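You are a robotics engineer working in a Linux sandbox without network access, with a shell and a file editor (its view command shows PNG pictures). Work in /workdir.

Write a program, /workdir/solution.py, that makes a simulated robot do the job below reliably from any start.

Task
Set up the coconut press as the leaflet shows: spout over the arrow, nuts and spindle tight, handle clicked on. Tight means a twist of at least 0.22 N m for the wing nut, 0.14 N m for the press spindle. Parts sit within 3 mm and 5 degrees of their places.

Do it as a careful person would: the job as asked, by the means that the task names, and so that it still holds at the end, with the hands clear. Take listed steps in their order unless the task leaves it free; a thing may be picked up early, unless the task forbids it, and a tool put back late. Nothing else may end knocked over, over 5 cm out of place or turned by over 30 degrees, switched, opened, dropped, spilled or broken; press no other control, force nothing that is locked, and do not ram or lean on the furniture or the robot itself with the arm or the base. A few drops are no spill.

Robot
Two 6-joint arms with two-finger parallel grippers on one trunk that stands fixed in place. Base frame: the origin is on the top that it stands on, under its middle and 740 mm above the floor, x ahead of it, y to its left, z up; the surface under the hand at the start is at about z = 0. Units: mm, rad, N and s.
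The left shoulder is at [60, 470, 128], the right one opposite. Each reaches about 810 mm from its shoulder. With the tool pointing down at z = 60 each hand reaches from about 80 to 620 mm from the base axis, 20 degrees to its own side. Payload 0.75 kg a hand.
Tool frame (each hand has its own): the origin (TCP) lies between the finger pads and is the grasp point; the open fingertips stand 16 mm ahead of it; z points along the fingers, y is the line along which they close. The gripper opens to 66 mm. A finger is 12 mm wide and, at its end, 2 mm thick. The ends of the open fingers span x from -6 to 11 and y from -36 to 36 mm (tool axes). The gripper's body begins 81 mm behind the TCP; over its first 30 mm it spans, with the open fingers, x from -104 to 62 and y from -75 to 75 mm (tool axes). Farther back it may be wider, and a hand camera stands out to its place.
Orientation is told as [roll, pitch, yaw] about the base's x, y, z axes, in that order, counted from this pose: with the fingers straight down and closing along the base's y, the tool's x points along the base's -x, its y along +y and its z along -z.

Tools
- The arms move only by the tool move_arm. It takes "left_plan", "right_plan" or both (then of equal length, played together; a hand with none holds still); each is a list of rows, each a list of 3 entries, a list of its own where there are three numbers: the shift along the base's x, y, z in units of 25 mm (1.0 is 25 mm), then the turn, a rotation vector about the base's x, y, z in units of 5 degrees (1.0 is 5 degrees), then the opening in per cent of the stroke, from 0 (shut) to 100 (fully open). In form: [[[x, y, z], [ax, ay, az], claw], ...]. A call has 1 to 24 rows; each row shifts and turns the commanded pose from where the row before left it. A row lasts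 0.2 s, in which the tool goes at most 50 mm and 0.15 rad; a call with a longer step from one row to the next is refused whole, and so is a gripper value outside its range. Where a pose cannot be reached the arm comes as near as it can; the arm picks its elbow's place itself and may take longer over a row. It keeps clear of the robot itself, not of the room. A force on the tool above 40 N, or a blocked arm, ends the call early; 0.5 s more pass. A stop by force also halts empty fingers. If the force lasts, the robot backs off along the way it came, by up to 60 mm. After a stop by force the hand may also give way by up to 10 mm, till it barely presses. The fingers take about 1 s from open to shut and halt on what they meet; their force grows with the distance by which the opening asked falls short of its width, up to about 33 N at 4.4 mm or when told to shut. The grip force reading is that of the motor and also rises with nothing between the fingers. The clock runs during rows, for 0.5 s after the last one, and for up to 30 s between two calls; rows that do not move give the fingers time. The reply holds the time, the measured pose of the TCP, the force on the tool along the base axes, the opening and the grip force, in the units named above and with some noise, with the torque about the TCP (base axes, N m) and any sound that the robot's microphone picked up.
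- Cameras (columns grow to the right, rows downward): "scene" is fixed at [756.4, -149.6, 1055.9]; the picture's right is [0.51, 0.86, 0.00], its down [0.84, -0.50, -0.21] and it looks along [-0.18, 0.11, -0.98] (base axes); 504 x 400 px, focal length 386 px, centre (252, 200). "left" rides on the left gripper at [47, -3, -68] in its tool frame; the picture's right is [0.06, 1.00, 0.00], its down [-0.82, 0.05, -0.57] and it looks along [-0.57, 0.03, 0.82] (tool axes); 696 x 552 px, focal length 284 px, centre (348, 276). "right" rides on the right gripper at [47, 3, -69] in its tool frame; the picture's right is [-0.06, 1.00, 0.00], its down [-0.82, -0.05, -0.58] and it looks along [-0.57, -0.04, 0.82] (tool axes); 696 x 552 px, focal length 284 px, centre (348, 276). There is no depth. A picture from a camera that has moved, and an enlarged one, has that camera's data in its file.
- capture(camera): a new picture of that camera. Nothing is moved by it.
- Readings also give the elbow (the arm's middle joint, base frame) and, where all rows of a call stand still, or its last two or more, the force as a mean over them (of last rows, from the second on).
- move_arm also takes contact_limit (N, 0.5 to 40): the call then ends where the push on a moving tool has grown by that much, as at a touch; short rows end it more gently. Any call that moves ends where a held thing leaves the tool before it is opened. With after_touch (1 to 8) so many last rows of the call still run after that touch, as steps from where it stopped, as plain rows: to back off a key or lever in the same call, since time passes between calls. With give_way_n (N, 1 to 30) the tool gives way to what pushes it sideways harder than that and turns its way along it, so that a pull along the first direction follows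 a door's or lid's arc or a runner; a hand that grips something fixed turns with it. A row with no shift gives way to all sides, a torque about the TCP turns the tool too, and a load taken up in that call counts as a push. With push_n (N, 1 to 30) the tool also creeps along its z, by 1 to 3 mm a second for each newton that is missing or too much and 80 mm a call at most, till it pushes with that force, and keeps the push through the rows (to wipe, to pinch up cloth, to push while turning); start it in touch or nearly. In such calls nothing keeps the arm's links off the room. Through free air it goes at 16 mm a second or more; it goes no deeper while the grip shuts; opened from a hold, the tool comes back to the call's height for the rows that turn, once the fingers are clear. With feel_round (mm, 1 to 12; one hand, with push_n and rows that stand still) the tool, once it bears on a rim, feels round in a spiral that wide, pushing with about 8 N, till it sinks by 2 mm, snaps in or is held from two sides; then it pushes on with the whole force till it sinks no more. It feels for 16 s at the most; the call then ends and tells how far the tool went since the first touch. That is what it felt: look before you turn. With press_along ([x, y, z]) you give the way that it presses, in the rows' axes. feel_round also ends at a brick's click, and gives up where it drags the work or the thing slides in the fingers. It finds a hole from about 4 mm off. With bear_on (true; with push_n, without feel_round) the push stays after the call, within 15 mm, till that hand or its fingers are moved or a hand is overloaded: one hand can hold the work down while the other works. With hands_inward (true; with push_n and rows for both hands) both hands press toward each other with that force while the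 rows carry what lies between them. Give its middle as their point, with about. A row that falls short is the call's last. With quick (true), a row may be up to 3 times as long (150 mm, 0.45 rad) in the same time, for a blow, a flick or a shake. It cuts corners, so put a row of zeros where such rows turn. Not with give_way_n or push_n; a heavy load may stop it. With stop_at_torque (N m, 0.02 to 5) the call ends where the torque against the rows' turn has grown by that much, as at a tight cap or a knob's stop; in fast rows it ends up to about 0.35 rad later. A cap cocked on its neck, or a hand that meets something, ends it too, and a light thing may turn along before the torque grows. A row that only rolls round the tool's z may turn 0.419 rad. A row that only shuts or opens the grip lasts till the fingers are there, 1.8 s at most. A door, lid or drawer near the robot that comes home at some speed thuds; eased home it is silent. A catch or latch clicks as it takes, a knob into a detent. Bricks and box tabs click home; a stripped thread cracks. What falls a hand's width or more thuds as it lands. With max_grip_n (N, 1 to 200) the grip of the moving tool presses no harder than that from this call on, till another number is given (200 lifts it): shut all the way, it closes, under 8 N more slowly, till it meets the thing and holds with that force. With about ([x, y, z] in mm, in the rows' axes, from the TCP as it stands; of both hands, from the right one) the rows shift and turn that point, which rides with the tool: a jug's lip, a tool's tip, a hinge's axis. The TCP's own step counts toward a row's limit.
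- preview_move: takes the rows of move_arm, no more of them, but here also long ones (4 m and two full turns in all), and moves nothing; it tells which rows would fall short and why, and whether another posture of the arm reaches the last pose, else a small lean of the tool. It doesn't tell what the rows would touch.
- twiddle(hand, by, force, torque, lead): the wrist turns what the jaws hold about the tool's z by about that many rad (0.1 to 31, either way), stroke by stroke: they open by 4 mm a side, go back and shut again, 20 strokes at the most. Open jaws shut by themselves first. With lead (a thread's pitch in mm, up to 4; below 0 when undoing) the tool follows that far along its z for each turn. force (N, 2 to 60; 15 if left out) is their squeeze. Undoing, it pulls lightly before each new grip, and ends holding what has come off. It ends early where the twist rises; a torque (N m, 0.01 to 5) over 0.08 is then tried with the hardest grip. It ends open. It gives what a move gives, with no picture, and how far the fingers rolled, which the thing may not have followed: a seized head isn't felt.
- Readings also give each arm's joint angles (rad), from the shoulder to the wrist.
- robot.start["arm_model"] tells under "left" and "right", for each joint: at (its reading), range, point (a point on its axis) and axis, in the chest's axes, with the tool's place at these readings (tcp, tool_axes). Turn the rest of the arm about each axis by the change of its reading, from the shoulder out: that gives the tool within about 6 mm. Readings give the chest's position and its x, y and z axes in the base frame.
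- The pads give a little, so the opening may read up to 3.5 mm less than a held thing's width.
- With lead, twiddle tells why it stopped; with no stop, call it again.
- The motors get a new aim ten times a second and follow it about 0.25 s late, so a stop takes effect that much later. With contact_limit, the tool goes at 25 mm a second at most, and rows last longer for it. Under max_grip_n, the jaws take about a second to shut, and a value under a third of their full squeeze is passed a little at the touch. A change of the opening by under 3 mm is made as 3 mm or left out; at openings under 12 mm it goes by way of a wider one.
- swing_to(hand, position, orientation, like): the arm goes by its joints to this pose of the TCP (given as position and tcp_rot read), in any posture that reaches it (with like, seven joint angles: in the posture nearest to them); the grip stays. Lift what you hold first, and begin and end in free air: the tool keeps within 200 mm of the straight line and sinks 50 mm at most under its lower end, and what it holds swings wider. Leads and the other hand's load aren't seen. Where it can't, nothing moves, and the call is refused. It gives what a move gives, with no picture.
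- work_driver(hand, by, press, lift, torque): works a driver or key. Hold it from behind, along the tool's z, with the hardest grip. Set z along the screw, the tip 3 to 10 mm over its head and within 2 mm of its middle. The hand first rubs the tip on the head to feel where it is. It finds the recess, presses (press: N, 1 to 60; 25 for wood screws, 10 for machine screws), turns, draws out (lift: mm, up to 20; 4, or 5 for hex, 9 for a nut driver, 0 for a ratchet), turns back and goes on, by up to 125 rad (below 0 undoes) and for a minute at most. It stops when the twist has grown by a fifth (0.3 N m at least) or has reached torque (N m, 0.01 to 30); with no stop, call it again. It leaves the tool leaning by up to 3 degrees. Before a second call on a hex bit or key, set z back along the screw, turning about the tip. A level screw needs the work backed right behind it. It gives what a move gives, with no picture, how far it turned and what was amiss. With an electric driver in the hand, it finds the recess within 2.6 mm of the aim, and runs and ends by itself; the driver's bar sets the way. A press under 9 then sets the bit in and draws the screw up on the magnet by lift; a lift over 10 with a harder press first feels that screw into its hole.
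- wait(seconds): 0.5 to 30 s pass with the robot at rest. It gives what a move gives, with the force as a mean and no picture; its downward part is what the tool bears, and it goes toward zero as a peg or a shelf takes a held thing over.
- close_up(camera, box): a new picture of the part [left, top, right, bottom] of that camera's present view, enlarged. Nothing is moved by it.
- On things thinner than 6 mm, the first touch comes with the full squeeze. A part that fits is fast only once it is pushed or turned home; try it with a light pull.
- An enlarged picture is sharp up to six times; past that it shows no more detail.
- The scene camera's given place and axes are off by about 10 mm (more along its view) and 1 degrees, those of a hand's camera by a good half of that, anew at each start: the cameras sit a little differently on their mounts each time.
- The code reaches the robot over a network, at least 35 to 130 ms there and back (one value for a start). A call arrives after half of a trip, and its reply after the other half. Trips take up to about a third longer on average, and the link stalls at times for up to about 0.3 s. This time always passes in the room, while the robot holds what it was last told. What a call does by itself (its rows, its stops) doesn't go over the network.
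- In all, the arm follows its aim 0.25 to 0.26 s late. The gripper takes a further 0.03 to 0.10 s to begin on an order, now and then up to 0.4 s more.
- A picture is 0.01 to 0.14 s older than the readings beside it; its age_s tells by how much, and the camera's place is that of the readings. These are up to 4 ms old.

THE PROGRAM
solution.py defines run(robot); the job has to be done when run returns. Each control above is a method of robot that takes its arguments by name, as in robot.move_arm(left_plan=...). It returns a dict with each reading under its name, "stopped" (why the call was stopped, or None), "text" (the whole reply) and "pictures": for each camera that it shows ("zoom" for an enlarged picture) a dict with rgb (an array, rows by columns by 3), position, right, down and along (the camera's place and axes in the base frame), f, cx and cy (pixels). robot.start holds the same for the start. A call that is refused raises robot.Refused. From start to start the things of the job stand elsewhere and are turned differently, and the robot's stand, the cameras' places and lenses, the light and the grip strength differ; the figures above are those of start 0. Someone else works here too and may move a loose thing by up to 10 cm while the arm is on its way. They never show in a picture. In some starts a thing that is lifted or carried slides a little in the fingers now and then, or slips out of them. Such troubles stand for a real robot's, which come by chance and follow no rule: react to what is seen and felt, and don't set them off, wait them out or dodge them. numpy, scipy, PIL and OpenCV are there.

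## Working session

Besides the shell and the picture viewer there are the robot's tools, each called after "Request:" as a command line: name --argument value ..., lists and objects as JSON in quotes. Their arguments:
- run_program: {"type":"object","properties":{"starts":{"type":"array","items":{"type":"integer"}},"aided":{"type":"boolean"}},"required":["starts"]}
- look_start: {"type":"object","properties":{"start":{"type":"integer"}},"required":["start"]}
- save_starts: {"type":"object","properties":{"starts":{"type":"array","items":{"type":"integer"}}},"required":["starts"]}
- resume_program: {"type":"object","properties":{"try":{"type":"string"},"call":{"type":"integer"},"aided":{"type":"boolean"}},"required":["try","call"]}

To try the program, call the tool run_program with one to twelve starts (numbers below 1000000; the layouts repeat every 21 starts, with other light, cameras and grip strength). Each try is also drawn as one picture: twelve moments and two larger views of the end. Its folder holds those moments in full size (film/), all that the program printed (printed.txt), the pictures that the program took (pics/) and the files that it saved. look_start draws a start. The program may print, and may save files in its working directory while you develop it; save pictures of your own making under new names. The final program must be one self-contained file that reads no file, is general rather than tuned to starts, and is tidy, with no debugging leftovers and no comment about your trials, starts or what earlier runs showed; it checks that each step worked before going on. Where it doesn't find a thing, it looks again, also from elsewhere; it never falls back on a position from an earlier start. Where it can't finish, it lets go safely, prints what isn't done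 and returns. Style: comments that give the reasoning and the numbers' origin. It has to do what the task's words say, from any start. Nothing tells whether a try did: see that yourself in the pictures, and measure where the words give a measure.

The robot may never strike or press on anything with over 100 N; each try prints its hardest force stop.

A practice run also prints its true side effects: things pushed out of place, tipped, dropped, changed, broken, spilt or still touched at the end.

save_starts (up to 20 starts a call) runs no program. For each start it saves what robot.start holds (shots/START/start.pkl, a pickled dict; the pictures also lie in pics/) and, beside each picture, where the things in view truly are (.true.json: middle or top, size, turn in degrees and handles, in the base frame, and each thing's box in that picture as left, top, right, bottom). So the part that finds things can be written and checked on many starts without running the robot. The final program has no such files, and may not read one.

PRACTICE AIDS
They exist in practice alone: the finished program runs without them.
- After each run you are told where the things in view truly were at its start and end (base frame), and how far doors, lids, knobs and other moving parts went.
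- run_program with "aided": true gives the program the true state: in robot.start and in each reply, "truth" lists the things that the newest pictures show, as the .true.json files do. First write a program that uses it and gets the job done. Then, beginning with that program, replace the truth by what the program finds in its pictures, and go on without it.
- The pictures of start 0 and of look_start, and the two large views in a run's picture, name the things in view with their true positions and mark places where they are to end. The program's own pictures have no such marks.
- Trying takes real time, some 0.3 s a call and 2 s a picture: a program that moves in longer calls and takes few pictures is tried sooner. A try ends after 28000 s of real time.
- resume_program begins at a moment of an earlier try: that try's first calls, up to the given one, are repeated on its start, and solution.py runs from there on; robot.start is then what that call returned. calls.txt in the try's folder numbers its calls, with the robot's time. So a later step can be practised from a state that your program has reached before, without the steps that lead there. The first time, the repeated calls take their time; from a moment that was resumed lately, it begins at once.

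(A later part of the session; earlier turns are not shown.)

Request:
run_program --starts '[20,200,201,202,203,204,205,206,207,208,209,210]'

```text
start 20: the program ran to its end; ended at 1135 s after 723 calls; force stops 0; side effects: none; picture: runs/072_start20/film.png
truly, at the start (base frame, mm): coconut press base middle [528.0, 74.0, 80.0], turned 89.0 degrees; drip pan middle [657.0, -171.0, 23.0], turned 115.0 degrees; pierced basket middle [437.0, -335.0, 45.0], turned 147.0 degrees; grated coconut bundle middle [445.0, -175.0, 38.0], turned 90.0 degrees; pressing plate middle [611.0, -353.0, 28.0], turned -13.0 degrees; cross beam middle [631.0, 313.0, 41.0], turned 89.0 degrees; wing nut middle [550.0, 250.0, 40.0], turned 89.0 degrees; wing nut middle [551.0, 325.0, 40.0], turned 89.0 degrees; press spindle middle [473.0, 396.0, 49.0], turned 89.0 degrees; red press handle middle [451.0, 287.0, 37.0], turned 89.0 degrees; coconut press leaflet middle [174.0, 28.0, 133.0], turned 93.0 degrees; press parts board middle [530.0, -235.0, 5.0], turned 90.0 degrees
truly, at the end (base frame, mm): coconut press base middle [345.0, 28.0, 80.0], turned 93.0 degrees; drip pan middle [360.0, 29.0, 31.0], turned 93.0 degrees; pierced basket middle [345.0, 28.0, 57.0], turned -103.0 degrees; grated coconut bundle middle [346.0, 28.0, 50.0], turned 154.0 degrees; pressing plate middle [345.0, 27.0, 95.0], turned 48.0 degrees; cross beam middle [345.0, 28.0, 145.0], turned 92.0 degrees; wing nut middle [341.0, 100.0, 162.0], turned 19.0 degrees; wing nut middle [349.0, -44.0, 162.0], turned 21.0 degrees; press spindle middle [345.0, 28.0, 158.0], turned 61.0 degrees; red press handle middle [345.0, 28.0, 196.0], turned 150.0 degrees; press parts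 rack middle [532.0, 335.0, 15.0], turned 89.0 degrees; press parts board middle [530.0, -235.0, 5.0], turned 90.0 degrees
The press is set up.

start 200: the program ran to its end; ended at 1321 s after 880 calls; force stops 0; side effects: none; picture: runs/072_start200/film.png
truly, at the start (base frame, mm): coconut press base middle [505.0, 75.0, 80.0], turned 92.0 degrees; drip pan middle [591.0, -173.0, 23.0], turned -99.0 degrees; pierced basket middle [409.0, -368.0, 43.0], turned -63.0 degrees; grated coconut bundle middle [640.0, 36.0, 28.0], turned 32.0 degrees; pressing plate middle [597.0, -340.0, 28.0], turned -153.0 degrees; cross beam middle [640.0, 310.0, 41.0], turned 88.0 degrees; wing nut middle [558.0, 248.0, 40.0], turned 88.0 degrees; wing nut middle [561.0, 323.0, 40.0], turned 88.0 degrees; press spindle middle [484.0, 396.0, 49.0], turned 88.0 degrees; red press handle middle [459.0, 287.0, 37.0], turned 88.0 degrees; coconut press leaflet middle [193.0, 74.0, 133.0], turned 89.0 degrees; press parts board middle [530.0, -235.0, 5.0], turned 90.0 degrees
truly, at the end (base frame, mm): coconut press base middle [362.0, 29.0, 80.0], turned 89.0 degrees; drip pan middle [377.0, 29.0, 31.0], turned 89.0 degrees; pierced basket middle [363.0, 29.0, 57.0], turned 12.0 degrees; grated coconut bundle middle [362.0, 29.0, 50.0], turned -27.0 degrees; pressing plate middle [362.0, 29.0, 95.0], turned 161.0 degrees; cross beam middle [363.0, 28.0, 145.0], turned 89.0 degrees; wing nut middle [360.0, -43.0, 162.0], turned 2.0 degrees; wing nut middle [364.0, 101.0, 162.0], turned 19.0 degrees; press spindle middle [363.0, 28.0, 158.0], turned 60.0 degrees; red press handle middle [363.0, 28.0, 196.0], turned 150.0 degrees; press parts rack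 middle [541.0, 334.0, 15.0], turned 88.0 degrees; press parts board middle [530.0, -235.0, 5.0], turned 90.0 degrees
The press is set up.

start 201: the program ran to its end; ended at 1230 s after 827 calls; force stops 0; side effects: none; picture: runs/072_start201/film.png
truly, at the start (base frame, mm): coconut press base middle [527.0, 70.0, 80.0], turned 97.0 degrees; drip pan middle [573.0, -202.0, 23.0], turned 175.0 degrees; pierced basket middle [480.0, -328.0, 45.0], turned 89.0 degrees; grated coconut bundle middle [384.0, -326.0, 28.0], turned 16.0 degrees; pressing plate middle [573.0, -356.0, 28.0], turned 102.0 degrees; cross beam middle [653.0, 313.0, 41.0], turned 85.0 degrees; wing nut middle [567.0, 256.0, 40.0], turned 85.0 degrees; wing nut middle [574.0, 331.0, 40.0], turned 85.0 degrees; press spindle middle [501.0, 408.0, 49.0], turned 85.0 degrees; red press handle middle [471.0, 300.0, 37.0], turned 85.0 degrees; coconut press leaflet middle [178.0, 47.0, 133.0], turned 86.0 degrees; press parts board middle [566.0, -259.0, 5.0], turned 89.0 degrees; press parts rack middle [555.0, 342.0, 15.0], turned 85.0 degrees
truly, at the end (base frame, mm): coconut press base middle [347.0, 32.0, 80.0], turned 86.0 degrees; drip pan middle [361.0, 31.0, 31.0], turned 86.0 degrees; pierced basket middle [346.0, 31.0, 57.0], turned 163.0 degrees; pressing plate middle [347.0, 30.0, 95.0], turned 157.0 degrees; cross beam middle [347.0, 32.0, 145.0], turned 86.0 degrees; wing nut middle [342.0, -40.0, 162.0], turned 12.0 degrees; wing nut middle [352.0, 104.0, 162.0], turned 26.0 degrees; press spindle middle [347.0, 32.0, 158.0], turned 38.0 degrees; red press handle middle [347.0, 32.0, 196.0], turned 128.0 degrees; press parts rack middle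 [555.0, 342.0, 15.0], turned 85.0 degrees; press parts board middle [566.0, -259.0, 5.0], turned 89.0 degrees
The press is set up.

start 202: the program ran to its end; ended at 1235 s after 816 calls; force stops 0; side effects: none; picture: runs/072_start202/film.png
truly, at the start (base frame, mm): coconut press base middle [511.0, 76.0, 80.0], turned 93.0 degrees; drip pan middle [635.0, -149.0, 23.0], turned -87.0 degrees; pierced basket middle [367.0, -299.0, 41.0], turned 63.0 degrees; grated coconut bundle middle [462.0, -194.0, 38.0], turned 88.0 degrees; pressing plate middle [569.0, -347.0, 28.0], turned -14.0 degrees; cross beam middle [659.0, 330.0, 41.0], turned 88.0 degrees; wing nut middle [577.0, 267.0, 40.0], turned 88.0 degrees; wing nut middle [580.0, 342.0, 40.0], turned 88.0 degrees; press spindle middle [502.0, 414.0, 49.0], turned 88.0 degrees; red press handle middle [479.0, 305.0, 37.0], turned 88.0 degrees; coconut press leaflet middle [182.0, 47.0, 133.0], turned 94.0 degrees; press parts board middle [545.0, -257.0, 5.0], turned 88.0 degrees; press parts rack middle [560.0, 353.0, 15.0], turned 88.0 degrees
truly, at the end (base frame, mm): coconut press base middle [354.0, 37.0, 80.0], turned 91.0 degrees; drip pan middle [368.0, 37.0, 31.0], turned 90.0 degrees; pierced basket middle [354.0, 37.0, 57.0], turned 8.0 degrees; pressing plate middle [354.0, 38.0, 95.0], turned 28.0 degrees; cross beam middle [354.0, 37.0, 145.0], turned 91.0 degrees; wing nut middle [352.0, 109.0, 162.0], turned 12.0 degrees; wing nut middle [355.0, -35.0, 162.0], turned 18.0 degrees; press spindle middle [354.0, 37.0, 158.0], turned 31.0 degrees; red press handle middle [354.0, 37.0, 196.0], turned 121.0 degrees; press parts rack middle [560.0, 353.0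, 15.0], turned 88.0 degrees; press parts board middle [545.0, -257.0, 5.0], turned 88.0 degrees
The press is set up.

start 203: the program ran to its end; ended at 1142 s after 761 calls; force stops 0; side effects: none; picture: runs/072_start203/film.png
truly, at the start (base frame, mm): coconut press base middle [519.0, 77.0, 80.0], turned 87.0 degrees; drip pan middle [604.0, -168.0, 23.0], turned 100.0 degrees; pierced basket middle [405.0, -316.0, 45.0], turned -85.0 degrees; grated coconut bundle middle [499.0, -329.0, 38.0], turned -122.0 degrees; pressing plate middle [631.0, -348.0, 28.0], turned -93.0 degrees; cross beam middle [628.0, 312.0, 41.0], turned 88.0 degrees; wing nut middle [545.0, 250.0, 40.0], turned 88.0 degrees; wing nut middle [548.0, 325.0, 40.0], turned 88.0 degrees; press spindle middle [470.0, 397.0, 49.0], turned 88.0 degrees; red press handle middle [447.0, 288.0, 37.0], turned 88.0 degrees; coconut press leaflet middle [188.0, 48.0, 133.0], turned 96.0 degrees; press parts board middle [533.0, -270.0, 5.0], turned 92.0 degrees; press parts rack middle [528.0, 335.0, 15.0], turned 88.0 degrees
truly, at the end (base frame, mm): coconut press base middle [361.0, 28.0, 80.0], turned 98.0 degrees; drip pan middle [376.0, 30.0, 31.0], turned 98.0 degrees; pierced basket middle [361.0, 28.0, 57.0], turned -19.0 degrees; pressing plate middle [361.0, 27.0, 95.0], turned -76.0 degrees; cross beam middle [361.0, 29.0, 145.0], turned 97.0 degrees; wing nut middle [352.0, 99.0, 162.0], turned 12.0 degrees; wing nut middle [371.0, -44.0, 162.0], turned 7.0 degrees; press spindle middle [361.0, 29.0, 158.0], turned 45.0 degrees; red press handle middle [361.0, 29.0, 196.0], turned 135.0 degrees; press parts rack middle [528.0, 335.0, 15.0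], turned 88.0 degrees; press parts board middle [533.0, -270.0, 5.0], turned 92.0 degrees
Mishap: the right arm was stopped in row 12 (right hand): the held thing left the tool; the commanded pose is now the measured one.
The press is set up.

start 204: the program ran to its end; ended at 1301 s after 843 calls; force stops 0; side effects: none; picture: runs/072_start204/film.png
truly, at the start (base frame, mm): coconut press base middle [512.0, 75.0, 80.0], turned 96.0 degrees; drip pan middle [624.0, -151.0, 23.0], turned -112.0 degrees; pierced basket middle [407.0, -312.0, 45.0], turned 96.0 degrees; grated coconut bundle middle [466.0, -178.0, 38.0], turned 87.0 degrees; pressing plate middle [608.0, -352.0, 28.0], turned -33.0 degrees; cross beam middle [644.0, 323.0, 41.0], turned 93.0 degrees; wing nut middle [567.0, 254.0, 40.0], turned 93.0 degrees; wing nut middle [564.0, 329.0, 40.0], turned 93.0 degrees; press spindle middle [481.0, 395.0, 49.0], turned 93.0 degrees; red press handle middle [466.0, 285.0, 37.0], turned 93.0 degrees; coconut press leaflet middle [208.0, 50.0, 133.0], turned 90.0 degrees; press parts board middle [548.0, -242.0, 5.0], turned 87.0 degrees
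truly, at the end (base frame, mm): coconut press base middle [377.0, 29.0, 80.0], turned 89.0 degrees; drip pan middle [393.0, 31.0, 31.0], turned 91.0 degrees; pierced basket middle [377.0, 29.0, 57.0], turned -157.0 degrees; pressing plate middle [377.0, 30.0, 95.0], turned -77.0 degrees; cross beam middle [377.0, 30.0, 145.0], turned 88.0 degrees; wing nut middle [375.0, -42.0, 162.0], turned 14.0 degrees; wing nut middle [379.0, 101.0, 162.0], turned 32.0 degrees; press spindle middle [377.0, 30.0, 158.0], turned -2.0 degrees; red press handle middle [377.0, 30.0, 196.0], turned 88.0 degrees; press parts rack middle [543.0, 338.0, 15.0], turned 93.0 degrees; press parts board middle [548.0, -242.0, 5.0], turned 87.0 degrees
The press is set up.

start 205: the program ran to its end; ended at 1341 s after 891 calls; force stops 0; side effects: none; picture: runs/072_start205/film.png
truly, at the start (base frame, mm): coconut press base middle [519.0, 87.0, 80.0], turned 90.0 degrees; drip pan middle [657.0, -183.0, 23.0], turned 36.0 degrees; pierced basket middle [418.0, -281.0, 45.0], turned -60.0 degrees; grated coconut bundle middle [461.0, -188.0, 38.0], turned 87.0 degrees; pressing plate middle [567.0, -336.0, 28.0], turned -113.0 degrees; cross beam middle [652.0, 322.0, 41.0], turned 91.0 degrees; wing nut middle [573.0, 256.0, 40.0], turned 91.0 degrees; wing nut middle [572.0, 331.0, 40.0], turned 91.0 degrees; press spindle middle [491.0, 400.0, 49.0], turned 91.0 degrees; red press handle middle [473.0, 290.0, 37.0], turned 91.0 degrees; coconut press leaflet middle [196.0, 58.0, 133.0], turned 88.0 degrees; press parts board middle [542.0, -253.0, 5.0], turned 87.0 degrees
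truly, at the end (base frame, mm): coconut press base middle [363.0, 30.0, 80.0], turned 88.0 degrees; drip pan middle [377.0, 29.0, 31.0], turned 89.0 degrees; pierced basket middle [364.0, 29.0, 57.0], turned 11.0 degrees; grated coconut bundle middle [364.0, 29.0, 50.0], turned 147.0 degrees; pressing plate middle [364.0, 29.0, 95.0], turned -159.0 degrees; cross beam middle [362.0, 29.0, 145.0], turned 88.0 degrees; wing nut middle [361.0, -42.0, 162.0], turned 4.0 degrees; wing nut middle [365.0, 102.0, 162.0], turned 38.0 degrees; press spindle middle [362.0, 29.0, 158.0], turned 48.0 degrees; red press handle middle [362.0, 29.0, 196.0], turned 138.0 degrees; press parts rack middle [552.0, 341.0, 15.0], turned 91.0 degrees; press parts board middle [542.0, -253.0, 5.0], turned 87.0 degrees
The press is set up.

start 206: the program ran to its end; ended at 1205 s after 832 calls; force stops 0; side effects: none; picture: runs/072_start206/film.png
truly, at the start (base frame, mm): coconut press base middle [513.0, 69.0, 80.0], turned 95.0 degrees; drip pan middle [662.0, -174.0, 23.0], turned 104.0 degrees; pierced basket middle [420.0, -343.0, 45.0], turned 87.0 degrees; grated coconut bundle middle [510.0, -338.0, 38.0], turned -42.0 degrees; pressing plate middle [619.0, -348.0, 28.0], turned 43.0 degrees; cross beam middle [658.0, 334.0, 41.0], turned 91.0 degrees; wing nut middle [578.0, 268.0, 40.0], turned 91.0 degrees; wing nut middle [577.0, 343.0, 40.0], turned 91.0 degrees; press spindle middle [497.0, 412.0, 49.0], turned 91.0 degrees; red press handle middle [478.0, 302.0, 37.0], turned 91.0 degrees; coconut press leaflet middle [202.0, 80.0, 133.0], turned 91.0 degrees; press parts board middle [543.0, -245.0, 5.0], turned 88.0 degrees; press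 parts rack middle [557.0, 353.0, 15.0], turned 91.0 degrees
truly, at the end (base frame, mm): coconut press base middle [371.0, 33.0, 80.0], turned 91.0 degrees; drip pan middle [385.0, 34.0, 31.0], turned 91.0 degrees; pierced basket middle [370.0, 34.0, 57.0], turned 42.0 degrees; grated coconut bundle middle [368.0, 30.0, 50.0], turned -44.0 degrees; pressing plate middle [371.0, 35.0, 95.0], turned -4.0 degrees; cross beam middle [371.0, 33.0, 145.0], turned 91.0 degrees; wing nut middle [372.0, -39.0, 162.0], turned -26.0 degrees; wing nut middle [369.0, 105.0, 162.0], turned 22.0 degrees; press spindle middle [371.0, 33.0, 158.0], turned 29.0 degrees; red press handle middle [371.0, 33.0, 196.0], turned 118.0 degrees; press parts rack middle [557.0, 353.0, 15.0], turned 91.0 degrees; press parts board middle [543.0, -245.0, 5.0], turned 88.0 degrees
The press is set up.

start 207: the program ran to its end; ended at 1391 s after 890 calls; force stops 0; side effects: none; picture: runs/072_start207/film.png
truly, at the start (base frame, mm): coconut press base middle [509.0, 55.0, 80.0], turned 85.0 degrees; drip pan middle [549.0, -157.0, 23.0], turned -18.0 degrees; pierced basket middle [469.0, -301.0, 45.0], turned -16.0 degrees; grated coconut bundle middle [347.0, -306.0, 28.0], turned -167.0 degrees; pressing plate middle [562.0, -339.0, 28.0], turned 96.0 degrees; cross beam middle [642.0, 287.0, 41.0], turned 89.0 degrees; wing nut middle [560.0, 223.0, 40.0], turned 89.0 degrees; wing nut middle [562.0, 298.0, 40.0], turned 89.0 degrees; press spindle middle [483.0, 370.0, 49.0], turned 89.0 degrees; red press handle middle [461.0, 260.0, 37.0], turned 89.0 degrees; coconut press leaflet middle [187.0, 49.0, 133.0], turned 87.0 degrees; press parts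 board middle [530.0, -235.0, 5.0], turned 90.0 degrees
truly, at the end (base frame, mm): coconut press base middle [357.0, 22.0, 80.0], turned 88.0 degrees; drip pan middle [372.0, 22.0, 31.0], turned 88.0 degrees; pierced basket middle [356.0, 22.0, 57.0], turned 89.0 degrees; pressing plate middle [357.0, 23.0, 95.0], turned 152.0 degrees; cross beam middle [357.0, 23.0, 145.0], turned 87.0 degrees; wing nut middle [354.0, -50.0, 162.0], turned 1.0 degrees; wing nut middle [360.0, 94.0, 162.0], turned 35.0 degrees; press spindle middle [357.0, 23.0, 158.0], turned 20.0 degrees; red press handle middle [357.0, 23.0, 196.0], turned 112.0 degrees; press parts rack middle [542.0, 309.0, 15.0], turned 89.0 degrees; press parts board middle [530.0, -235.0, 5.0], turned 90.0 degrees
Mishap: the fingers missed the beam.
The press is set up.

start 208: the program ran to its end; ended at 1189 s after 792 calls; force stops 0; side effects: none; picture: runs/072_start208/film.png
truly, at the start (base frame, mm): coconut press base middle [515.0, 67.0, 80.0], turned 96.0 degrees; drip pan middle [637.0, -161.0, 23.0], turned -153.0 degrees; pierced basket middle [382.0, -298.0, 45.0], turned -133.0 degrees; grated coconut bundle middle [517.0, -184.0, 38.0], turned -88.0 degrees; pressing plate middle [593.0, -318.0, 28.0], turned -104.0 degrees; cross beam middle [654.0, 304.0, 41.0], turned 88.0 degrees; wing nut middle [571.0, 242.0, 40.0], turned 88.0 degrees; wing nut middle [574.0, 317.0, 40.0], turned 88.0 degrees; press spindle middle [497.0, 390.0, 49.0], turned 88.0 degrees; red press handle middle [473.0, 281.0, 37.0], turned 88.0 degrees; coconut press leaflet middle [185.0, 39.0, 133.0], turned 95.0 degrees; press parts rack middle [555.0, 328.0, 15.0], turned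 88.0 degrees; press parts board middle [530.0, -235.0, 5.0], turned 90.0 degrees
truly, at the end (base frame, mm): coconut press base middle [359.0, 35.0, 80.0], turned 94.0 degrees; drip pan middle [374.0, 36.0, 31.0], turned 94.0 degrees; pierced basket middle [360.0, 34.0, 57.0], turned -112.0 degrees; pressing plate middle [360.0, 34.0, 95.0], turned -60.0 degrees; cross beam middle [359.0, 35.0, 145.0], turned 93.0 degrees; wing nut middle [364.0, -37.0, 162.0], turned 7.0 degrees; wing nut middle [354.0, 107.0, 162.0], turned 36.0 degrees; press spindle middle [359.0, 35.0, 158.0], turned 33.0 degrees; red press handle middle [359.0, 35.0, 196.0], turned 123.0 degrees; press parts rack middle [555.0, 328.0, 15.0], turned 88.0 degrees; press parts board middle [530.0, -235.0, 5.0], turned 90.0 degrees
The press is set up.

start 209: the program ran to its end; ended at 978 s after 651 calls; force stops 0; side effects: none; picture: runs/072_start209/film.png
truly, at the start (base frame, mm): coconut press base middle [528.0, 74.0, 80.0], turned 89.0 degrees; drip pan middle [657.0, -171.0, 23.0], turned 115.0 degrees; pierced basket middle [437.0, -335.0, 45.0], turned 147.0 degrees; grated coconut bundle middle [445.0, -175.0, 38.0], turned 90.0 degrees; pressing plate middle [611.0, -353.0, 28.0], turned -13.0 degrees; cross beam middle [631.0, 313.0, 41.0], turned 89.0 degrees; wing nut middle [550.0, 250.0, 40.0], turned 89.0 degrees; wing nut middle [551.0, 325.0, 40.0], turned 89.0 degrees; press spindle middle [473.0, 396.0, 49.0], turned 89.0 degrees; red press handle middle [451.0, 287.0, 37.0], turned 89.0 degrees; coconut press leaflet middle [174.0, 28.0, 133.0], turned 93.0 degrees; press parts board middle [530.0, -235.0, 5.0], turned 90.0 degrees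; press parts rack middle [532.0, 335.0, 15.0], turned 89.0 degrees
truly, at the end (base frame, mm): coconut press base middle [341.0, 26.0, 80.0], turned 92.0 degrees; drip pan middle [356.0, 28.0, 31.0], turned 94.0 degrees; pierced basket middle [342.0, 27.0, 57.0], turned -105.0 degrees; grated coconut bundle middle [342.0, 25.0, 50.0], turned 94.0 degrees; pressing plate middle [342.0, 26.0, 95.0], turned 49.0 degrees; cross beam middle [342.0, 27.0, 145.0], turned 92.0 degrees; wing nut middle [338.0, 98.0, 162.0], turned 15.0 degrees; wing nut middle [344.0, -46.0, 162.0], turned 3.0 degrees; press spindle middle [342.0, 27.0, 170.0], turned 56.0 degrees; red press handle middle [451.0, 287.0, 37.0], turned 89.0 degrees; press parts board middle [530.0, -235.0, 5.0], turned 90.0 degrees
Mishap: the left arm was out of reach.
Mishap: the left arm was out of reach.
Mishap: the left arm was out of reach.
Mishap: the left arm was out of reach.
Mishap: the left arm was out of reach.
Gave up: the left arm was out of reach. Not done: spindle, handle, the last check.
Mishap: the left arm was out of reach.
Mishap: the left arm was out of reach.
Mishap: the left arm was out of reach.
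Mishap: the left arm was out of reach.
Mishap: the left arm was out of reach.
The hands could not be taken clear.

start 210: the program ran to its end; ended at 1164 s after 807 calls; force stops 0; side effects: none; picture: runs/072_start210/film.png
truly, at the start (base frame, mm): coconut press base middle [500.0, 50.0, 80.0], turned 90.0 degrees; drip pan middle [614.0, -185.0, 23.0], turned 90.0 degrees; pierced basket middle [363.0, -310.0, 40.0], turned 53.0 degrees; grated coconut bundle middle [635.0, -81.0, 28.0], turned 158.0 degrees; pressing plate middle [571.0, -330.0, 28.0], turned -142.0 degrees; cross beam middle [639.0, 299.0, 41.0], turned 84.0 degrees; wing nut middle [553.0, 243.0, 40.0], turned 84.0 degrees; wing nut middle [561.0, 318.0, 40.0], turned 84.0 degrees; press spindle middle [489.0, 396.0, 49.0], turned 84.0 degrees; red press handle middle [457.0, 289.0, 37.0], turned 84.0 degrees; coconut press leaflet middle [186.0, 49.0, 133.0], turned 89.0 degrees; press parts board middle [544.0, -240.0, 5.0], turned 90.0 degrees
truly, at the end (base frame, mm): coconut press base middle [356.0, 23.0, 80.0], turned 90.0 degrees; drip pan middle [372.0, 24.0, 31.0], turned 90.0 degrees; pierced basket middle [356.0, 24.0, 57.0], turned 159.0 degrees; grated coconut bundle middle [357.0, 24.0, 50.0], turned 141.0 degrees; pressing plate middle [357.0, 24.0, 95.0], turned -97.0 degrees; cross beam middle [356.0, 23.0, 145.0], turned 90.0 degrees; wing nut middle [356.0, -49.0, 162.0], turned 15.0 degrees; wing nut middle [356.0, 95.0, 162.0], turned 14.0 degrees; press spindle middle [356.0, 23.0, 158.0], turned 1.0 degrees; red press handle middle [356.0, 23.0, 196.0], turned 91.0 degrees; press parts rack middle [542.0, 330.0, 15.0], turned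 84.0 degrees; press parts board middle [544.0, -240.0, 5.0], turned 90.0 degrees
The press is set up.
```

```bash
cd /workdir; ls runs/072_start209; tail -40 runs/072_start209/calls.txt | cut -c1-330; ls runs/072_start209/pics | tail -12
```

```text
calls.txt
film
film.png
pics
printed.txt
solution.py
612 944.3 s move_arm
613 945.1 s swing_to
614 945.9 s swing_to
615 946.9 s move_arm
616 948.0 s move_arm
617 948.8 s swing_to
618 949.6 s swing_to
619 950.6 s move_arm
620 951.8 s move_arm
621 952.5 s swing_to
622 953.3 s swing_to
623 954.1 s move_arm
624 955.3 s move_arm
625 956.1 s swing_to
626 956.9 s swing_to
627 957.6 s move_arm
628 958.6 s move_arm
629 959.4 s swing_to
630 960.2 s swing_to
631 960.9 s move_arm
632 961.9 s move_arm
633 962.7 s swing_to
634 963.5 s swing_to
635 964.3 s move_arm
636 965.3 s move_arm
637 966.0 s swing_to
638 966.8 s swing_to
639 967.6 s move_arm
640 968.8 s move_arm
641 969.6 s swing_to
642 970.3 s swing_to
643 971.1 s move_arm
644 972.1 s move_arm
645 972.9 s swing_to
646 973.7 s swing_to
647 974.4 s move_arm
648 975.4 s move_arm
649 976.2 s swing_to
650 977.0 s move_arm
651 978.0 s move_arm
620_zoom.json
620_zoom.png
624_zoom.json
624_zoom.png
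628_zoom.json
628_zoom.png
631_zoom.json
631_zoom.png
655_zoom.json
655_zoom.png
658_zoom.json
658_zoom.png
```

View /workdir/runs/072_start209/film.png

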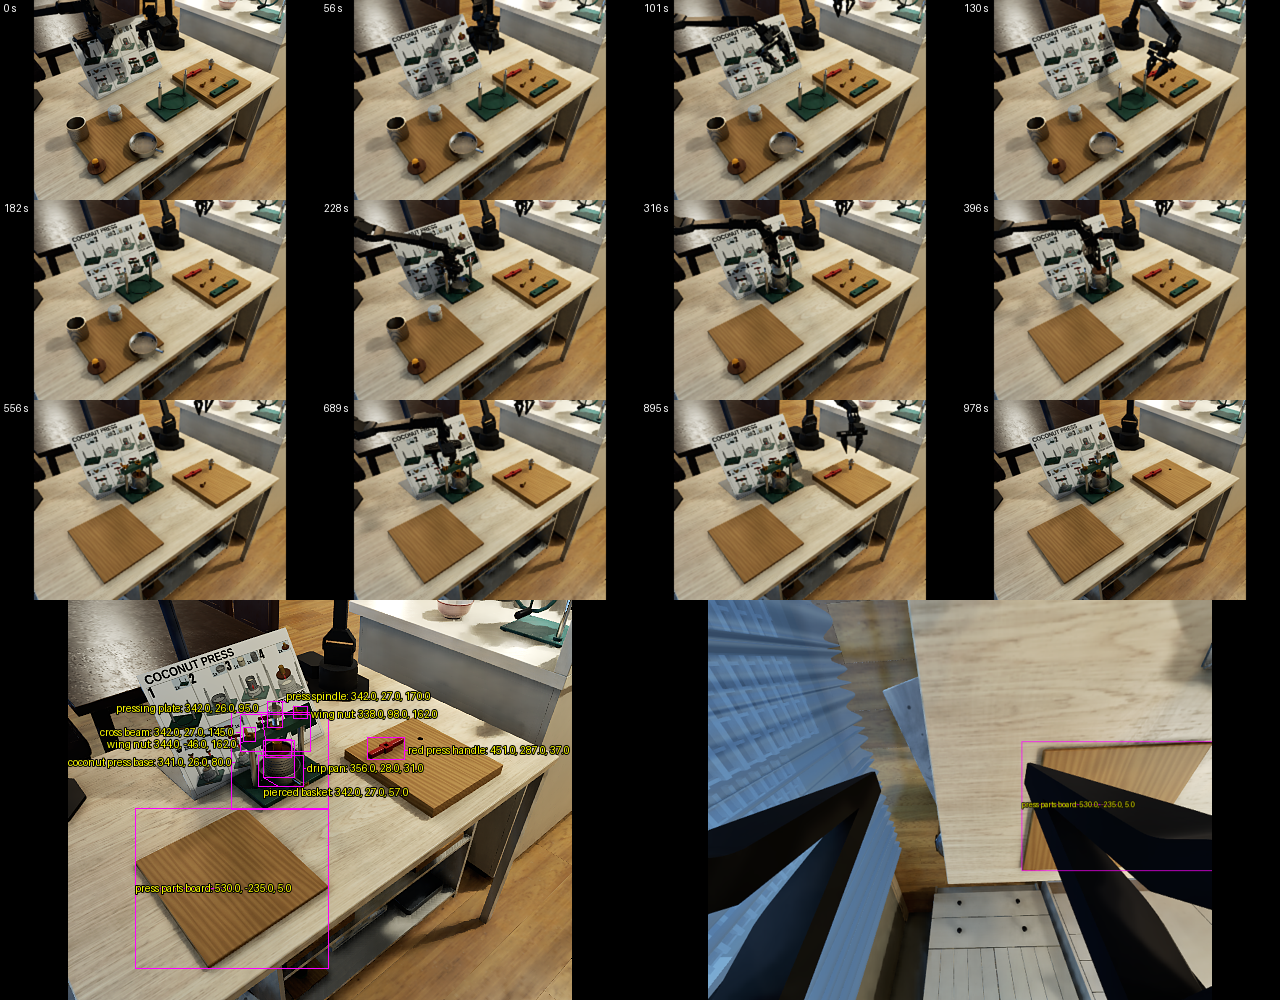

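```bash
cd /workdir && cat src/h_job.py
```

```text
# ---------------------------------------------------------------- moving and finding

# Areas as (x0, x1, y0, y1): where the things are laid out for the job, and the whole table.
RIGHT, MIDDLE, LEFT = (310, 730, -510, -80), (230, 720, -200, 220), (370, 730, 90, 500)
TABLE = (180, 740, -600, 600)


def corners(area):
    return np.array([(x, y, z) for x in area[:2] for y in area[2:] for z in (0, 60)], float)


def tiles(area, side):
    """The area in equal parts of at most that side."""
    xs, ys = (np.linspace(a, b, 1 + int(np.ceil((b - a) / side))) for a, b in (area[:2], area[2:]))
    return [(*x, *y) for x in zip(xs, xs[1:]) for y in zip(ys, ys[1:])]


class Looker(Bench):
    """Takes the cameras to where they see."""

    def other(self, arm):
        return self.right if arm is self.left else self.left

    def nearest(self, point):
        return min(self.arms, key=lambda arm: norm(point - arm.links.shoulder))

    def travel(self, arm, goal):
        for leg in Room(self, arm).route(goal):
            if np.abs(leg[-1] - arm.links.q).max() > .01:
                arm.follow(leg, 25. if arm.held else 40.)

    def parking(self, arm):
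        """In front of the shoulder, where the arm hides little from the scene camera."""
        return shift(300, 500 * np.sign(arm.links.shoulder[1]), 260) @ pointing(0)

    def park(self, *arms):
        for arm in arms:
            if norm((arm.pose() - self.parking(arm))[:3, 3]) > 40:
                self.travel(arm, self.parking(arm))

    def look(self, arm, thing, *marks, at=None, margin=12., least=.35, moved=None):
        """One picture by the hand's camera, enlarged on the thing. True if the thing was seen."""
        picture = self.shoot(arm.camera, thing.skin() if at is None else at, margin)
        seen = self.observe(arm.camera, picture, thing, least, moved)
        for mark in marks:
            self.observe(arm.camera, picture, mark, least=.5)
        return seen

    def viewpoints(self, arm, point, distance, leans=(20, 40)):
        """Poses of the tool, within reach, from which its camera sees the point just past the fingertips."""
        leans = [spin(2, a * DEG) @ spin(1, -b * DEG) @ spin(2, -a * DEG) for a in range(0, 360, 30) for b in leans]
        turns = [R @ pointing(roll * DEG) for R in [np.eye(4), *leans] for roll in range(0, 360, 45)]
        poses = [shift(*point - apply(R @ arm.camera.place, distance * unit((0, -.35, 1)))) @ R for R in turns]
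        return [T for T in poses if arm.slack(arm.angles(T)) > .15]

    def go_to_any(self, arm, poses, room=25):
        """Takes the arm to the first of the poses that has room and a free way. False if there is none."""
        around = Room(self, arm)
        for T in itertools.islice((T for T in poses if around.clearance(arm.angles(T)) > room), 6):
            try:
                around.route(T)
            except Trouble:
                continue
            self.travel(arm, T)
            return True
        return False

    def watch(self, arm, thing, marks):
        """Takes the arm to where its camera tells best how the thing stands against the marks."""
        def doubt(T):
            saved = self.known.covariance.copy(), arm.links.q
            arm.links.q = arm.angles(T)
            arm.tool.loosen(STRAY, keep=0.)
            thing.loosen(spread(2., 2., 3., 3.))
            for body in (thing, *marks):
                matcher, seen = self.matcher(arm.camera, arm.camera.wide, body), inv(arm.camera.pose()) @ body.pose()
                points, _, normal = matcher.visible(seen, 4)
                J = matcher.rates(seen, points, normal)
                self.accept(arm.camera, body, seen, J.T @ J / 4)
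            total = np.trace(self.known.doubt(thing, marks[0])[3:, 3:])
            self.known.covariance, arm.links.q = saved
            return total

        room = Room(self, arm)
        poses = self.viewpoints(arm, thing.pose()[:3, 3], 220, (20, 40, 60))
        return self.go_to_any(arm, sorted((T for T in poses if room.clearance(arm.angles(T)) > 25), key=doubt))

    def overview(self, points, distance=300., margin=0.):
        """A picture of these points from above by the nearer hand: (camera, picture), or None."""
        arm = self.nearest(points.mean(0))
        self.park(self.other(arm))
        poses = self.viewpoints(arm, points.mean(0), distance)
        if not self.go_to_any(arm, sorted(poses, key=lambda T: -(T @ arm.camera.place)[2, 3])):
            return None
        arm.grip(OPEN)  # shut fingers hide a third of the view
        return arm.camera, self.shoot(arm.camera, points, margin)

    def views(self, thing, margin):
        """Pictures of the thing, each taken only when it is asked for: from afar, then twice by hand."""
        self.park(*self.arms)
        yield self.scene, self.shoot(self.scene, thing.skin(), margin)
        yield from filter(None, (self.overview(thing.skin(), distance, margin) for distance in (300, 220)))

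    def spot(self, thing, camera, picture, area):
        """Whether the thing is in the area. A shadow or a corner may mimic it, but hardly from a second side."""
        if self.search(thing, [(camera, picture, area)], least=.42, fallen=True):
            view = self.overview(thing.skin(), 200 + thing.shape.radius, 25)
            thing.found = not view or self.observe(*view, thing, .5, spread(5., 10., 3., 3.))
            if view and thing.found:
                self.observe_turn(*view, thing)
        return thing.found

    def find(self, thing):
        """Looks for a thing round its last place, then all over the table; from afar, then with the hands."""
        last = thing.pose()
        side = np.clip(8 * thing.shape.radius, 150, 400)  # so that it is at least 60 pixels wide
        areas = [tuple(np.add.outer(last[:2, 3], (-side / 2, side / 2)).flat)]
        areas += sorted(tiles(TABLE, side), key=lambda area: norm(corners(area).mean(0) - last[:3, 3]))
        for some in (areas[:len(areas) // 4 + 1], areas[len(areas) // 4 + 1:]):
            for area in some:
                self.park(*self.arms)
                if self.spot(thing, self.scene, self.shoot(self.scene, corners(area)), area):
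                    return
            for area in some:
                view = self.overview(corners(area))
                if view and self.spot(thing, *view, area):
                    return
        thing.parent, thing.place = None, last
        raise Trouble(f'the {thing.name} was not found')

    def survey(self):
        """Finds the things with the scene camera, first where they are laid out for the job."""
        for arm in self.arms:
            arm.anchor()
            arm.follow([arm.angles(self.parking(arm))], 45.)
        shots = {area: self.shoot(self.scene, corners(area)) for area in (RIGHT, MIDDLE, LEFT)}
        for thing, shot, area in ((self.base, MIDDLE, (430, 640, -100, 180)), (self.rack, LEFT, (480, 620, 200, 410)),
                                  (self.board, RIGHT, (480, 620, -400, -190)),
                                  (self.leaflet, MIDDLE, (220, 360, -80, 130))):
            if not self.search(thing, [(self.scene, shots[shot], area)], (np.pi / 2, .4)):
                self.find(thing)
        right, middle, left = ([(self.scene, picture, area)] for area, picture in shots.items())
        x, y = self.rack.pose()[:2, 3]
        closer = [(self.scene, self.shoot(self.scene, corners(area)), area)
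                  for area in tiles((x - 140, x + 140, y - 140, y + 140), 150)]
        for slab, things, views in ((self.board, (self.pan, self.basket, self.plate), right),
                                    (self.board, (self.bundle,), right + middle),
                                    (self.rack, (self.beam, self.handle), left),
                                    (self.rack, (self.spindle, *self.nuts), closer)):
            for thing in things:
                if not self.search(thing, views):
                    thing.place = slab.pose()  # where a wider search will begin

    def calibrate(self, arm):
        """Looks at the base three times, each time from where the tool's true pose is least certain."""
        def doubt(T):
            here, arm.links.q = arm.links.q, arm.angles(T)
            total = np.trace(self.known.doubt(arm.tool, self.base)[3:, 3:])
            arm.links.q = here
            return total

        if not self.base.found:
            self.find(self.base)
        tried, seen = [], 0
        while seen < 3:
            poses = sorted(self.viewpoints(arm, apply(self.base.pose(), (0, 0, 50)), 280), key=doubt, reverse=True)
            # Before the first look the hand may be 25 mm from where it is read.
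            poses = (T for T in poses if all(norm((T - U)[:3, 3]) > 40 for U in tried))
            if len(tried) > seen + 2 or not self.go_to_any(arm, poses, room=34):
                self.base.found = False
                raise Trouble(f'the {arm.side} camera does not show the base')
            tried.append(arm.pose())
            picture = self.shoot(arm.camera)
            seen += self.observe_fingers(arm, picture) and self.observe(arm.camera, picture, self.base, least=.5)
        self.park(arm)

    def arrow_turn(self):
        """0 or a half turn: on which of the base's long sides the brass arrow shows on the green paint."""
        patch = [(x, y, BASE_TOP) for x in range(-2, 3) for y in range(-65, -59)]
        for camera, picture in self.views(self.base, 15):
            if self.observe(camera, picture, self.base):
                seen = inv(camera.pose()) @ self.base.pose()
                spots = [picture.project(apply(seen @ spin(2, turn), patch)) for turn in (0, np.pi)]
                red = [cv2.remap(picture.log, *uv.T[:, None].astype(np.float32), cv2.INTER_LINEAR)[0].mean(0)
                       @ (1, -1, 0) for uv in spots]
                if abs(red[0] - red[1]) > .3:
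                    return np.pi * np.argmax(red)
        raise Trouble('the arrow on the base was not found')

    def see_spout(self):
        """Looks at the pan till the spout itself shows, for its rim and six pins fit every 60 degrees."""
        pan = self.pan
        for camera, picture in self.views(pan, 35):
            if self.observe(camera, picture, pan):
                self.observe_turn(camera, picture, pan)
                points, match = self.matcher(camera, picture, pan).match(inv(camera.pose()) @ pan.pose())
                spout = match[points[:, 1] < -53]
                if spout.sum() > .25 * (len(spout) + 20):  # a true edge matches by about 0.7, none by about 0
                    return
        pan.found = False
        raise Trouble('the spout was not seen')


# ---------------------------------------------------------------- handling

def in_fingers(thing, twist_deg, pivot_deg, slide, across):
    """A covariance for a held thing, which pivots and slides between the pads but hardly leaves their plane."""
    A = adjoint(inv(thing.place))
    return A @ np.diag(np.square([twist_deg * DEG, pivot_deg * DEG, twist_deg * DEG, slide, across, slide])) @ A.T


class Handler(Looker):
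    """Picks things up and puts them down."""

    def see_held(self, arm, eye, *marks, at=None):
        """Has the camera of the arm eye see how the held thing sits; it may have slid in the fingers."""
        thing = arm.held
        thing.loosen(in_fingers(thing, .8, 1.2, .7, .4))
        return self.look(eye, thing, *marks, at=at, margin=20 if eye is arm else 40,
                         moved=in_fingers(thing, 5., 9., 6., 1.5))

    def check_held(self, arm, *marks, at=None):
        if arm.gap < max(arm.width - 5, SHUT) or not self.see_held(arm, arm, *marks, at=at):
            raise Trouble(f'the {arm.held.name} is not in the hand as it was')

    def approach(self, thing, arm, grasp, opening):
        """Brings the open fingers to a grasp on the thing."""
        self.park(self.other(arm))
        arm.opening = opening
        arm.grip(opening, max_grip_n=200)
        self.travel(arm, arm.raised(thing.pose() @ grasp @ shift(z=-55), 0))
        thing.loosen(in_axes(thing.pose(), spread(4. if tilt_of(thing.pose()) > DEG else .5, 6., 3., 1.)))
        # Someone may move it while the hand comes, so it gets a second look from close by.
        for back in (-25, 0):
            if not self.look(arm, thing, least=.42, moved=in_axes(thing.pose(), spread(2., 10., 8., 1.))):
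                thing.found = False
                raise Trouble(f'the {thing.name} is not where it was')
            T = thing.pose() @ grasp @ shift(z=back)
            arm.line(T)
            arm.settle(T, within=(2., 2., 1.2, 1.5))

    def take(self, thing, arm, width):
        """Grips the thing, lifts it and sees how it sits in the hand."""
        arm.grip(0, max_grip_n=HOLDS[thing.name].force)
        if not max(width - 5, SHUT) < arm.gap < width + 5:
            thing.found = False
            raise Trouble(f'the fingers missed the {thing.name}')
        thing.hand_to(arm.tool)
        thing.loosen(in_fingers(thing, 3., 3., 1.2, 1.2))
        arm.held, arm.width = thing, width
        arm.line(shift(z=lift_of(thing, thing.pose())) @ arm.pose(), 8., free=False)
        self.check_held(arm)

    def way_in(self, arm, seat):
        """The turn about its axis with which the held thing best goes into the seat, or None."""
        choices = [(0., lifted(arm.carrying(seat.pose() @ S), seat.release, seat.rise), S) for S in twins(seat.period)]
        best = Room(self, arm).best(choices, arm.gap)

    def lower(self, arm, seat):
        """Carries the held thing over its seat and lets it down into it."""
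        thing, turn, watcher = arm.held, self.way_in(arm, seat), None
        if turn is None:
            raise Trouble(f'the {thing.name} cannot be brought to its place in this grip')

        def over(z):
            return seat.pose() @ turn @ shift(z=z)

        def height():
            return seat.miss(thing)[3]

        def look():
            both = np.vstack([thing.skin(), apply(over(0), thing.shape.skin)])
            self.check_held(arm, *seat.marks, at=both)
            if watcher:
                self.see_held(arm, watcher, *seat.marks, at=both)

        def home():
            look()
            return height() < seat.release + (.8 if seat.thread else 2)

        def slide():
            """Each step mends the drift of the last. Where it meets a rim, the soft arm presses with a few N."""
            sag = arm.sag
            for z in [*(z for z in seat.mouth - np.array([-1, 2, 10, 20]) if z > seat.release + 1), seat.release - 1]:
                arm.settle(over(z), thing, seat.within, tries=4)
                if height() > z + 3:
                    break
            arm.sag = sag  # what a touch seems to tell of it is wrong
            arm.relax()
            if home():
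                return True
            if seat.marks and seat.miss(thing)[2] < 1.5:
                arm.press(3, 4)
                return home()
            return False

        def feel():
            """The spiral makes a thing creep in the fingers; only the beam, with its two studs, gets several."""
            for _ in range(4 if thing is self.beam else 1):
                before = height()
                arm.press(6 if thing is self.beam else 4, 6, feel_round=2 if thing in self.nuts else 3)
                if home():
                    return True
                if height() > before - 1:
                    break
            return False

        def drop():
            """The fingers don't fit in beside it, so it is centred where their tips clear the rim by 4 mm."""
            tips = apply(inv(thing.pose()) @ arm.pose(), finger_shape(arm.gap).skin)[:, 2].min()
            goal = seat.mouth + 4 - tips
            arm.line(arm.carrying(over(goal + 4)), 5.)
            for _ in range(4):
                look()
                if arm.settle(over(goal), thing, seat.within, tries=0):
                    break
                arm.settle(over(goal), thing, seat.within)
            return seat.miss(thing)[2] < 2 and height() > goal - 2.5

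        self.travel(arm, arm.carrying(over(seat.rise)))
        look()
        arm.line(arm.carrying(over(seat.mouth + 10)), 10.)
        for attempt in range(6):
            # The beam hides the studs from the camera of the hand that holds it.
            if seat.marks and attempt == (0 if thing is self.beam else 2):
                watcher = self.other(arm) if self.watch(self.other(arm), thing, seat.marks) else None
            arm.settle(over(seat.mouth + 6), thing, (1., seat.within[1], 1.5, 2.))
            look()
            arm.settle(over(seat.mouth + 3), thing, seat.within)
            way = 'feel' if seat.way == 'slide' and attempt in (2, 4) else seat.way
            if {'slide': slide, 'feel': feel, 'drop': drop}[way]():
                break
        else:
            raise Trouble(f'the {thing.name} does not go into its place')
        # Pan, basket and plate each have a millimetre of play, which would add up, and the handle 6 degrees.
        for _ in range(3):
            _, yaw, offset, _ = seat.miss(thing)
            if seat.marks and seat.way == 'slide' and (abs(yaw) > 2 or offset > 1.2):
                arm.settle(over(seat.release + 1), thing, (2., 1., .6, 1.), tries=3)
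                look()

    def let_go(self, arm, seat=None):
        thing = arm.held
        arm.grip(arm.opening, max_grip_n=200)
        arm.held = None
        if seat and seat.way == 'drop':
            thing.put(seat.parent, seat.place, spread(.2, 1., 3., .5))
        else:
            thing.hand_to(seat and seat.parent)
            thing.loosen(spread(2., 2., 1., 1.5))
        self.back_off(arm)

    def back_off(self, arm):
        arm.line(arm.raised(arm.pose() @ shift(z=-45), 0))

    def recover(self):
        """After a mishap: puts down what a hand still holds and takes both hands away."""
        for arm in sorted(self.arms, key=lambda arm: arm.held is not None):
            thing = arm.held
            arm.anchor()
            if thing:
                arm.line(arm.raised(arm.pose(), arm.pose()[2, 3] + 30), 8., free=False)
                thing.loosen(spread(10., 10., 5., 5.))
                if arm.gap > SHUT and self.see_held(arm, arm):
                    self.set_down(arm)
                else:
                    thing.hand_to(None)
                    thing.found, arm.held = False, None
            elif norm((arm.pose() - self.parking(arm))[:3, 3]) > 40:
                arm.grip(arm.gap + 12, max_grip_n=200)
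                self.back_off(arm)
            self.park(arm)

    def set_down(self, arm):
        """Puts the held thing on a free place; failing that, straight down on whatever is under it."""
        thing = arm.held
        places = free_places(self, thing, arm.pose()[:2, 3])
        for place in itertools.islice((place for place in places if self.way_in(arm, place) is not None), 2):
            try:
                self.lower(arm, place)
            except Trouble as trouble:
                print(f'Mishap: {trouble}.')
                continue
            return self.let_go(arm, place)
        for _ in range(4):  # a call goes down by 80 mm at the most
            before = arm.pose()[2, 3]
            arm.press(2, 24)
            if arm.pose()[2, 3] > before - 5:
                break
        self.let_go(arm)
        thing.found = False

    def tip_up(self, nut):
        """Takes a fallen nut by the faces of its hub and puts it down so steeply that it drops onto its foot."""
        def grasp(yaw, dip, turn, lean=0):
            """The tool on a hub at the origin, whose axis points to yaw and dip below level."""
            return spin(2, yaw) @ spin(1, dip) @ pointing(turn * DEG, lean * DEG) @ shift(-4, 0, -13)

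        lying, takes = nut.pose(), []
        arm, hub = self.nearest(lying[:3, 3]), shift(*apply(lying, (0, 0, HUB_HIGH / 2)))
        for turn, lean in itertools.product((-90, 90), range(-30, 31, 10)):
            # With all of its dip the lower finger would meet the table.
            T = hub @ grasp(np.arctan2(lying[1, 2], lying[0, 2]), (tilt_of(lying) - np.pi / 2) / 2, turn, lean)
            takes.append((abs(lean) / 10, lifted(T, 0, 20), (inv(lying) @ T, turn)))
        take = Room(self, arm, {nut: None}, alone=True).best(takes, 26)
        if not take:
            raise beyond_reach(nut)
        on_nut, turn = take[1]
        self.approach(nut, arm, on_nut, 26)
        self.take(nut, arm, HUB_HIGH)
        # It rights itself from 48 degrees on; this leaves it at 38, and the hand 10 mm over the table.
        poses = [(number / 5, place.pose() @ shift(z=18) @ grasp(yaw * DEG, -52 * DEG, turn))
                 for number, place in zip(range(12), free_places(self, nut, lying[:2, 3])) for yaw in range(0, 360, 20)]
        put = Room(self, arm).best([(cost, lifted(T, -6, 15), T) for cost, T in poses], 20)
        if not put:
            raise Trouble('there is no room to set the wing nut up')
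        self.travel(arm, shift(z=15) @ put[1])
        arm.settle(put[1], within=(1.5, 5., 5., 3.))
        arm.press(2, 10)
        self.let_go(arm)
        self.find(nut)

    def bring(self, thing):
        """Brings the thing into its seat, if need be by way of a new grip. Gives the arm that did it."""
        for _ in range(3):
            if thing in self.nuts and tilt_of(thing.pose()) > 45 * DEG:
                self.tip_up(thing)
        for _ in range(4):
            plan = plan_transfer(self, thing, thing.pose(), thing.seat)
            place, (arm, grasp, number) = (thing.seat, plan) if plan else plan_stopover(self, thing)
            thing.grasps_tried.append((arm.side, number))
            self.approach(thing, arm, grasp, HOLDS[thing.name].opening)
            self.take(thing, arm, HOLDS[thing.name].width)
            self.lower(arm, place)
            self.let_go(arm, place)
            thing.grasps_tried.pop()
            if place is thing.seat:
                return arm
            self.look(arm, thing, margin=25)
        raise Trouble(f'no grip brings the {thing.name} to its place')
```

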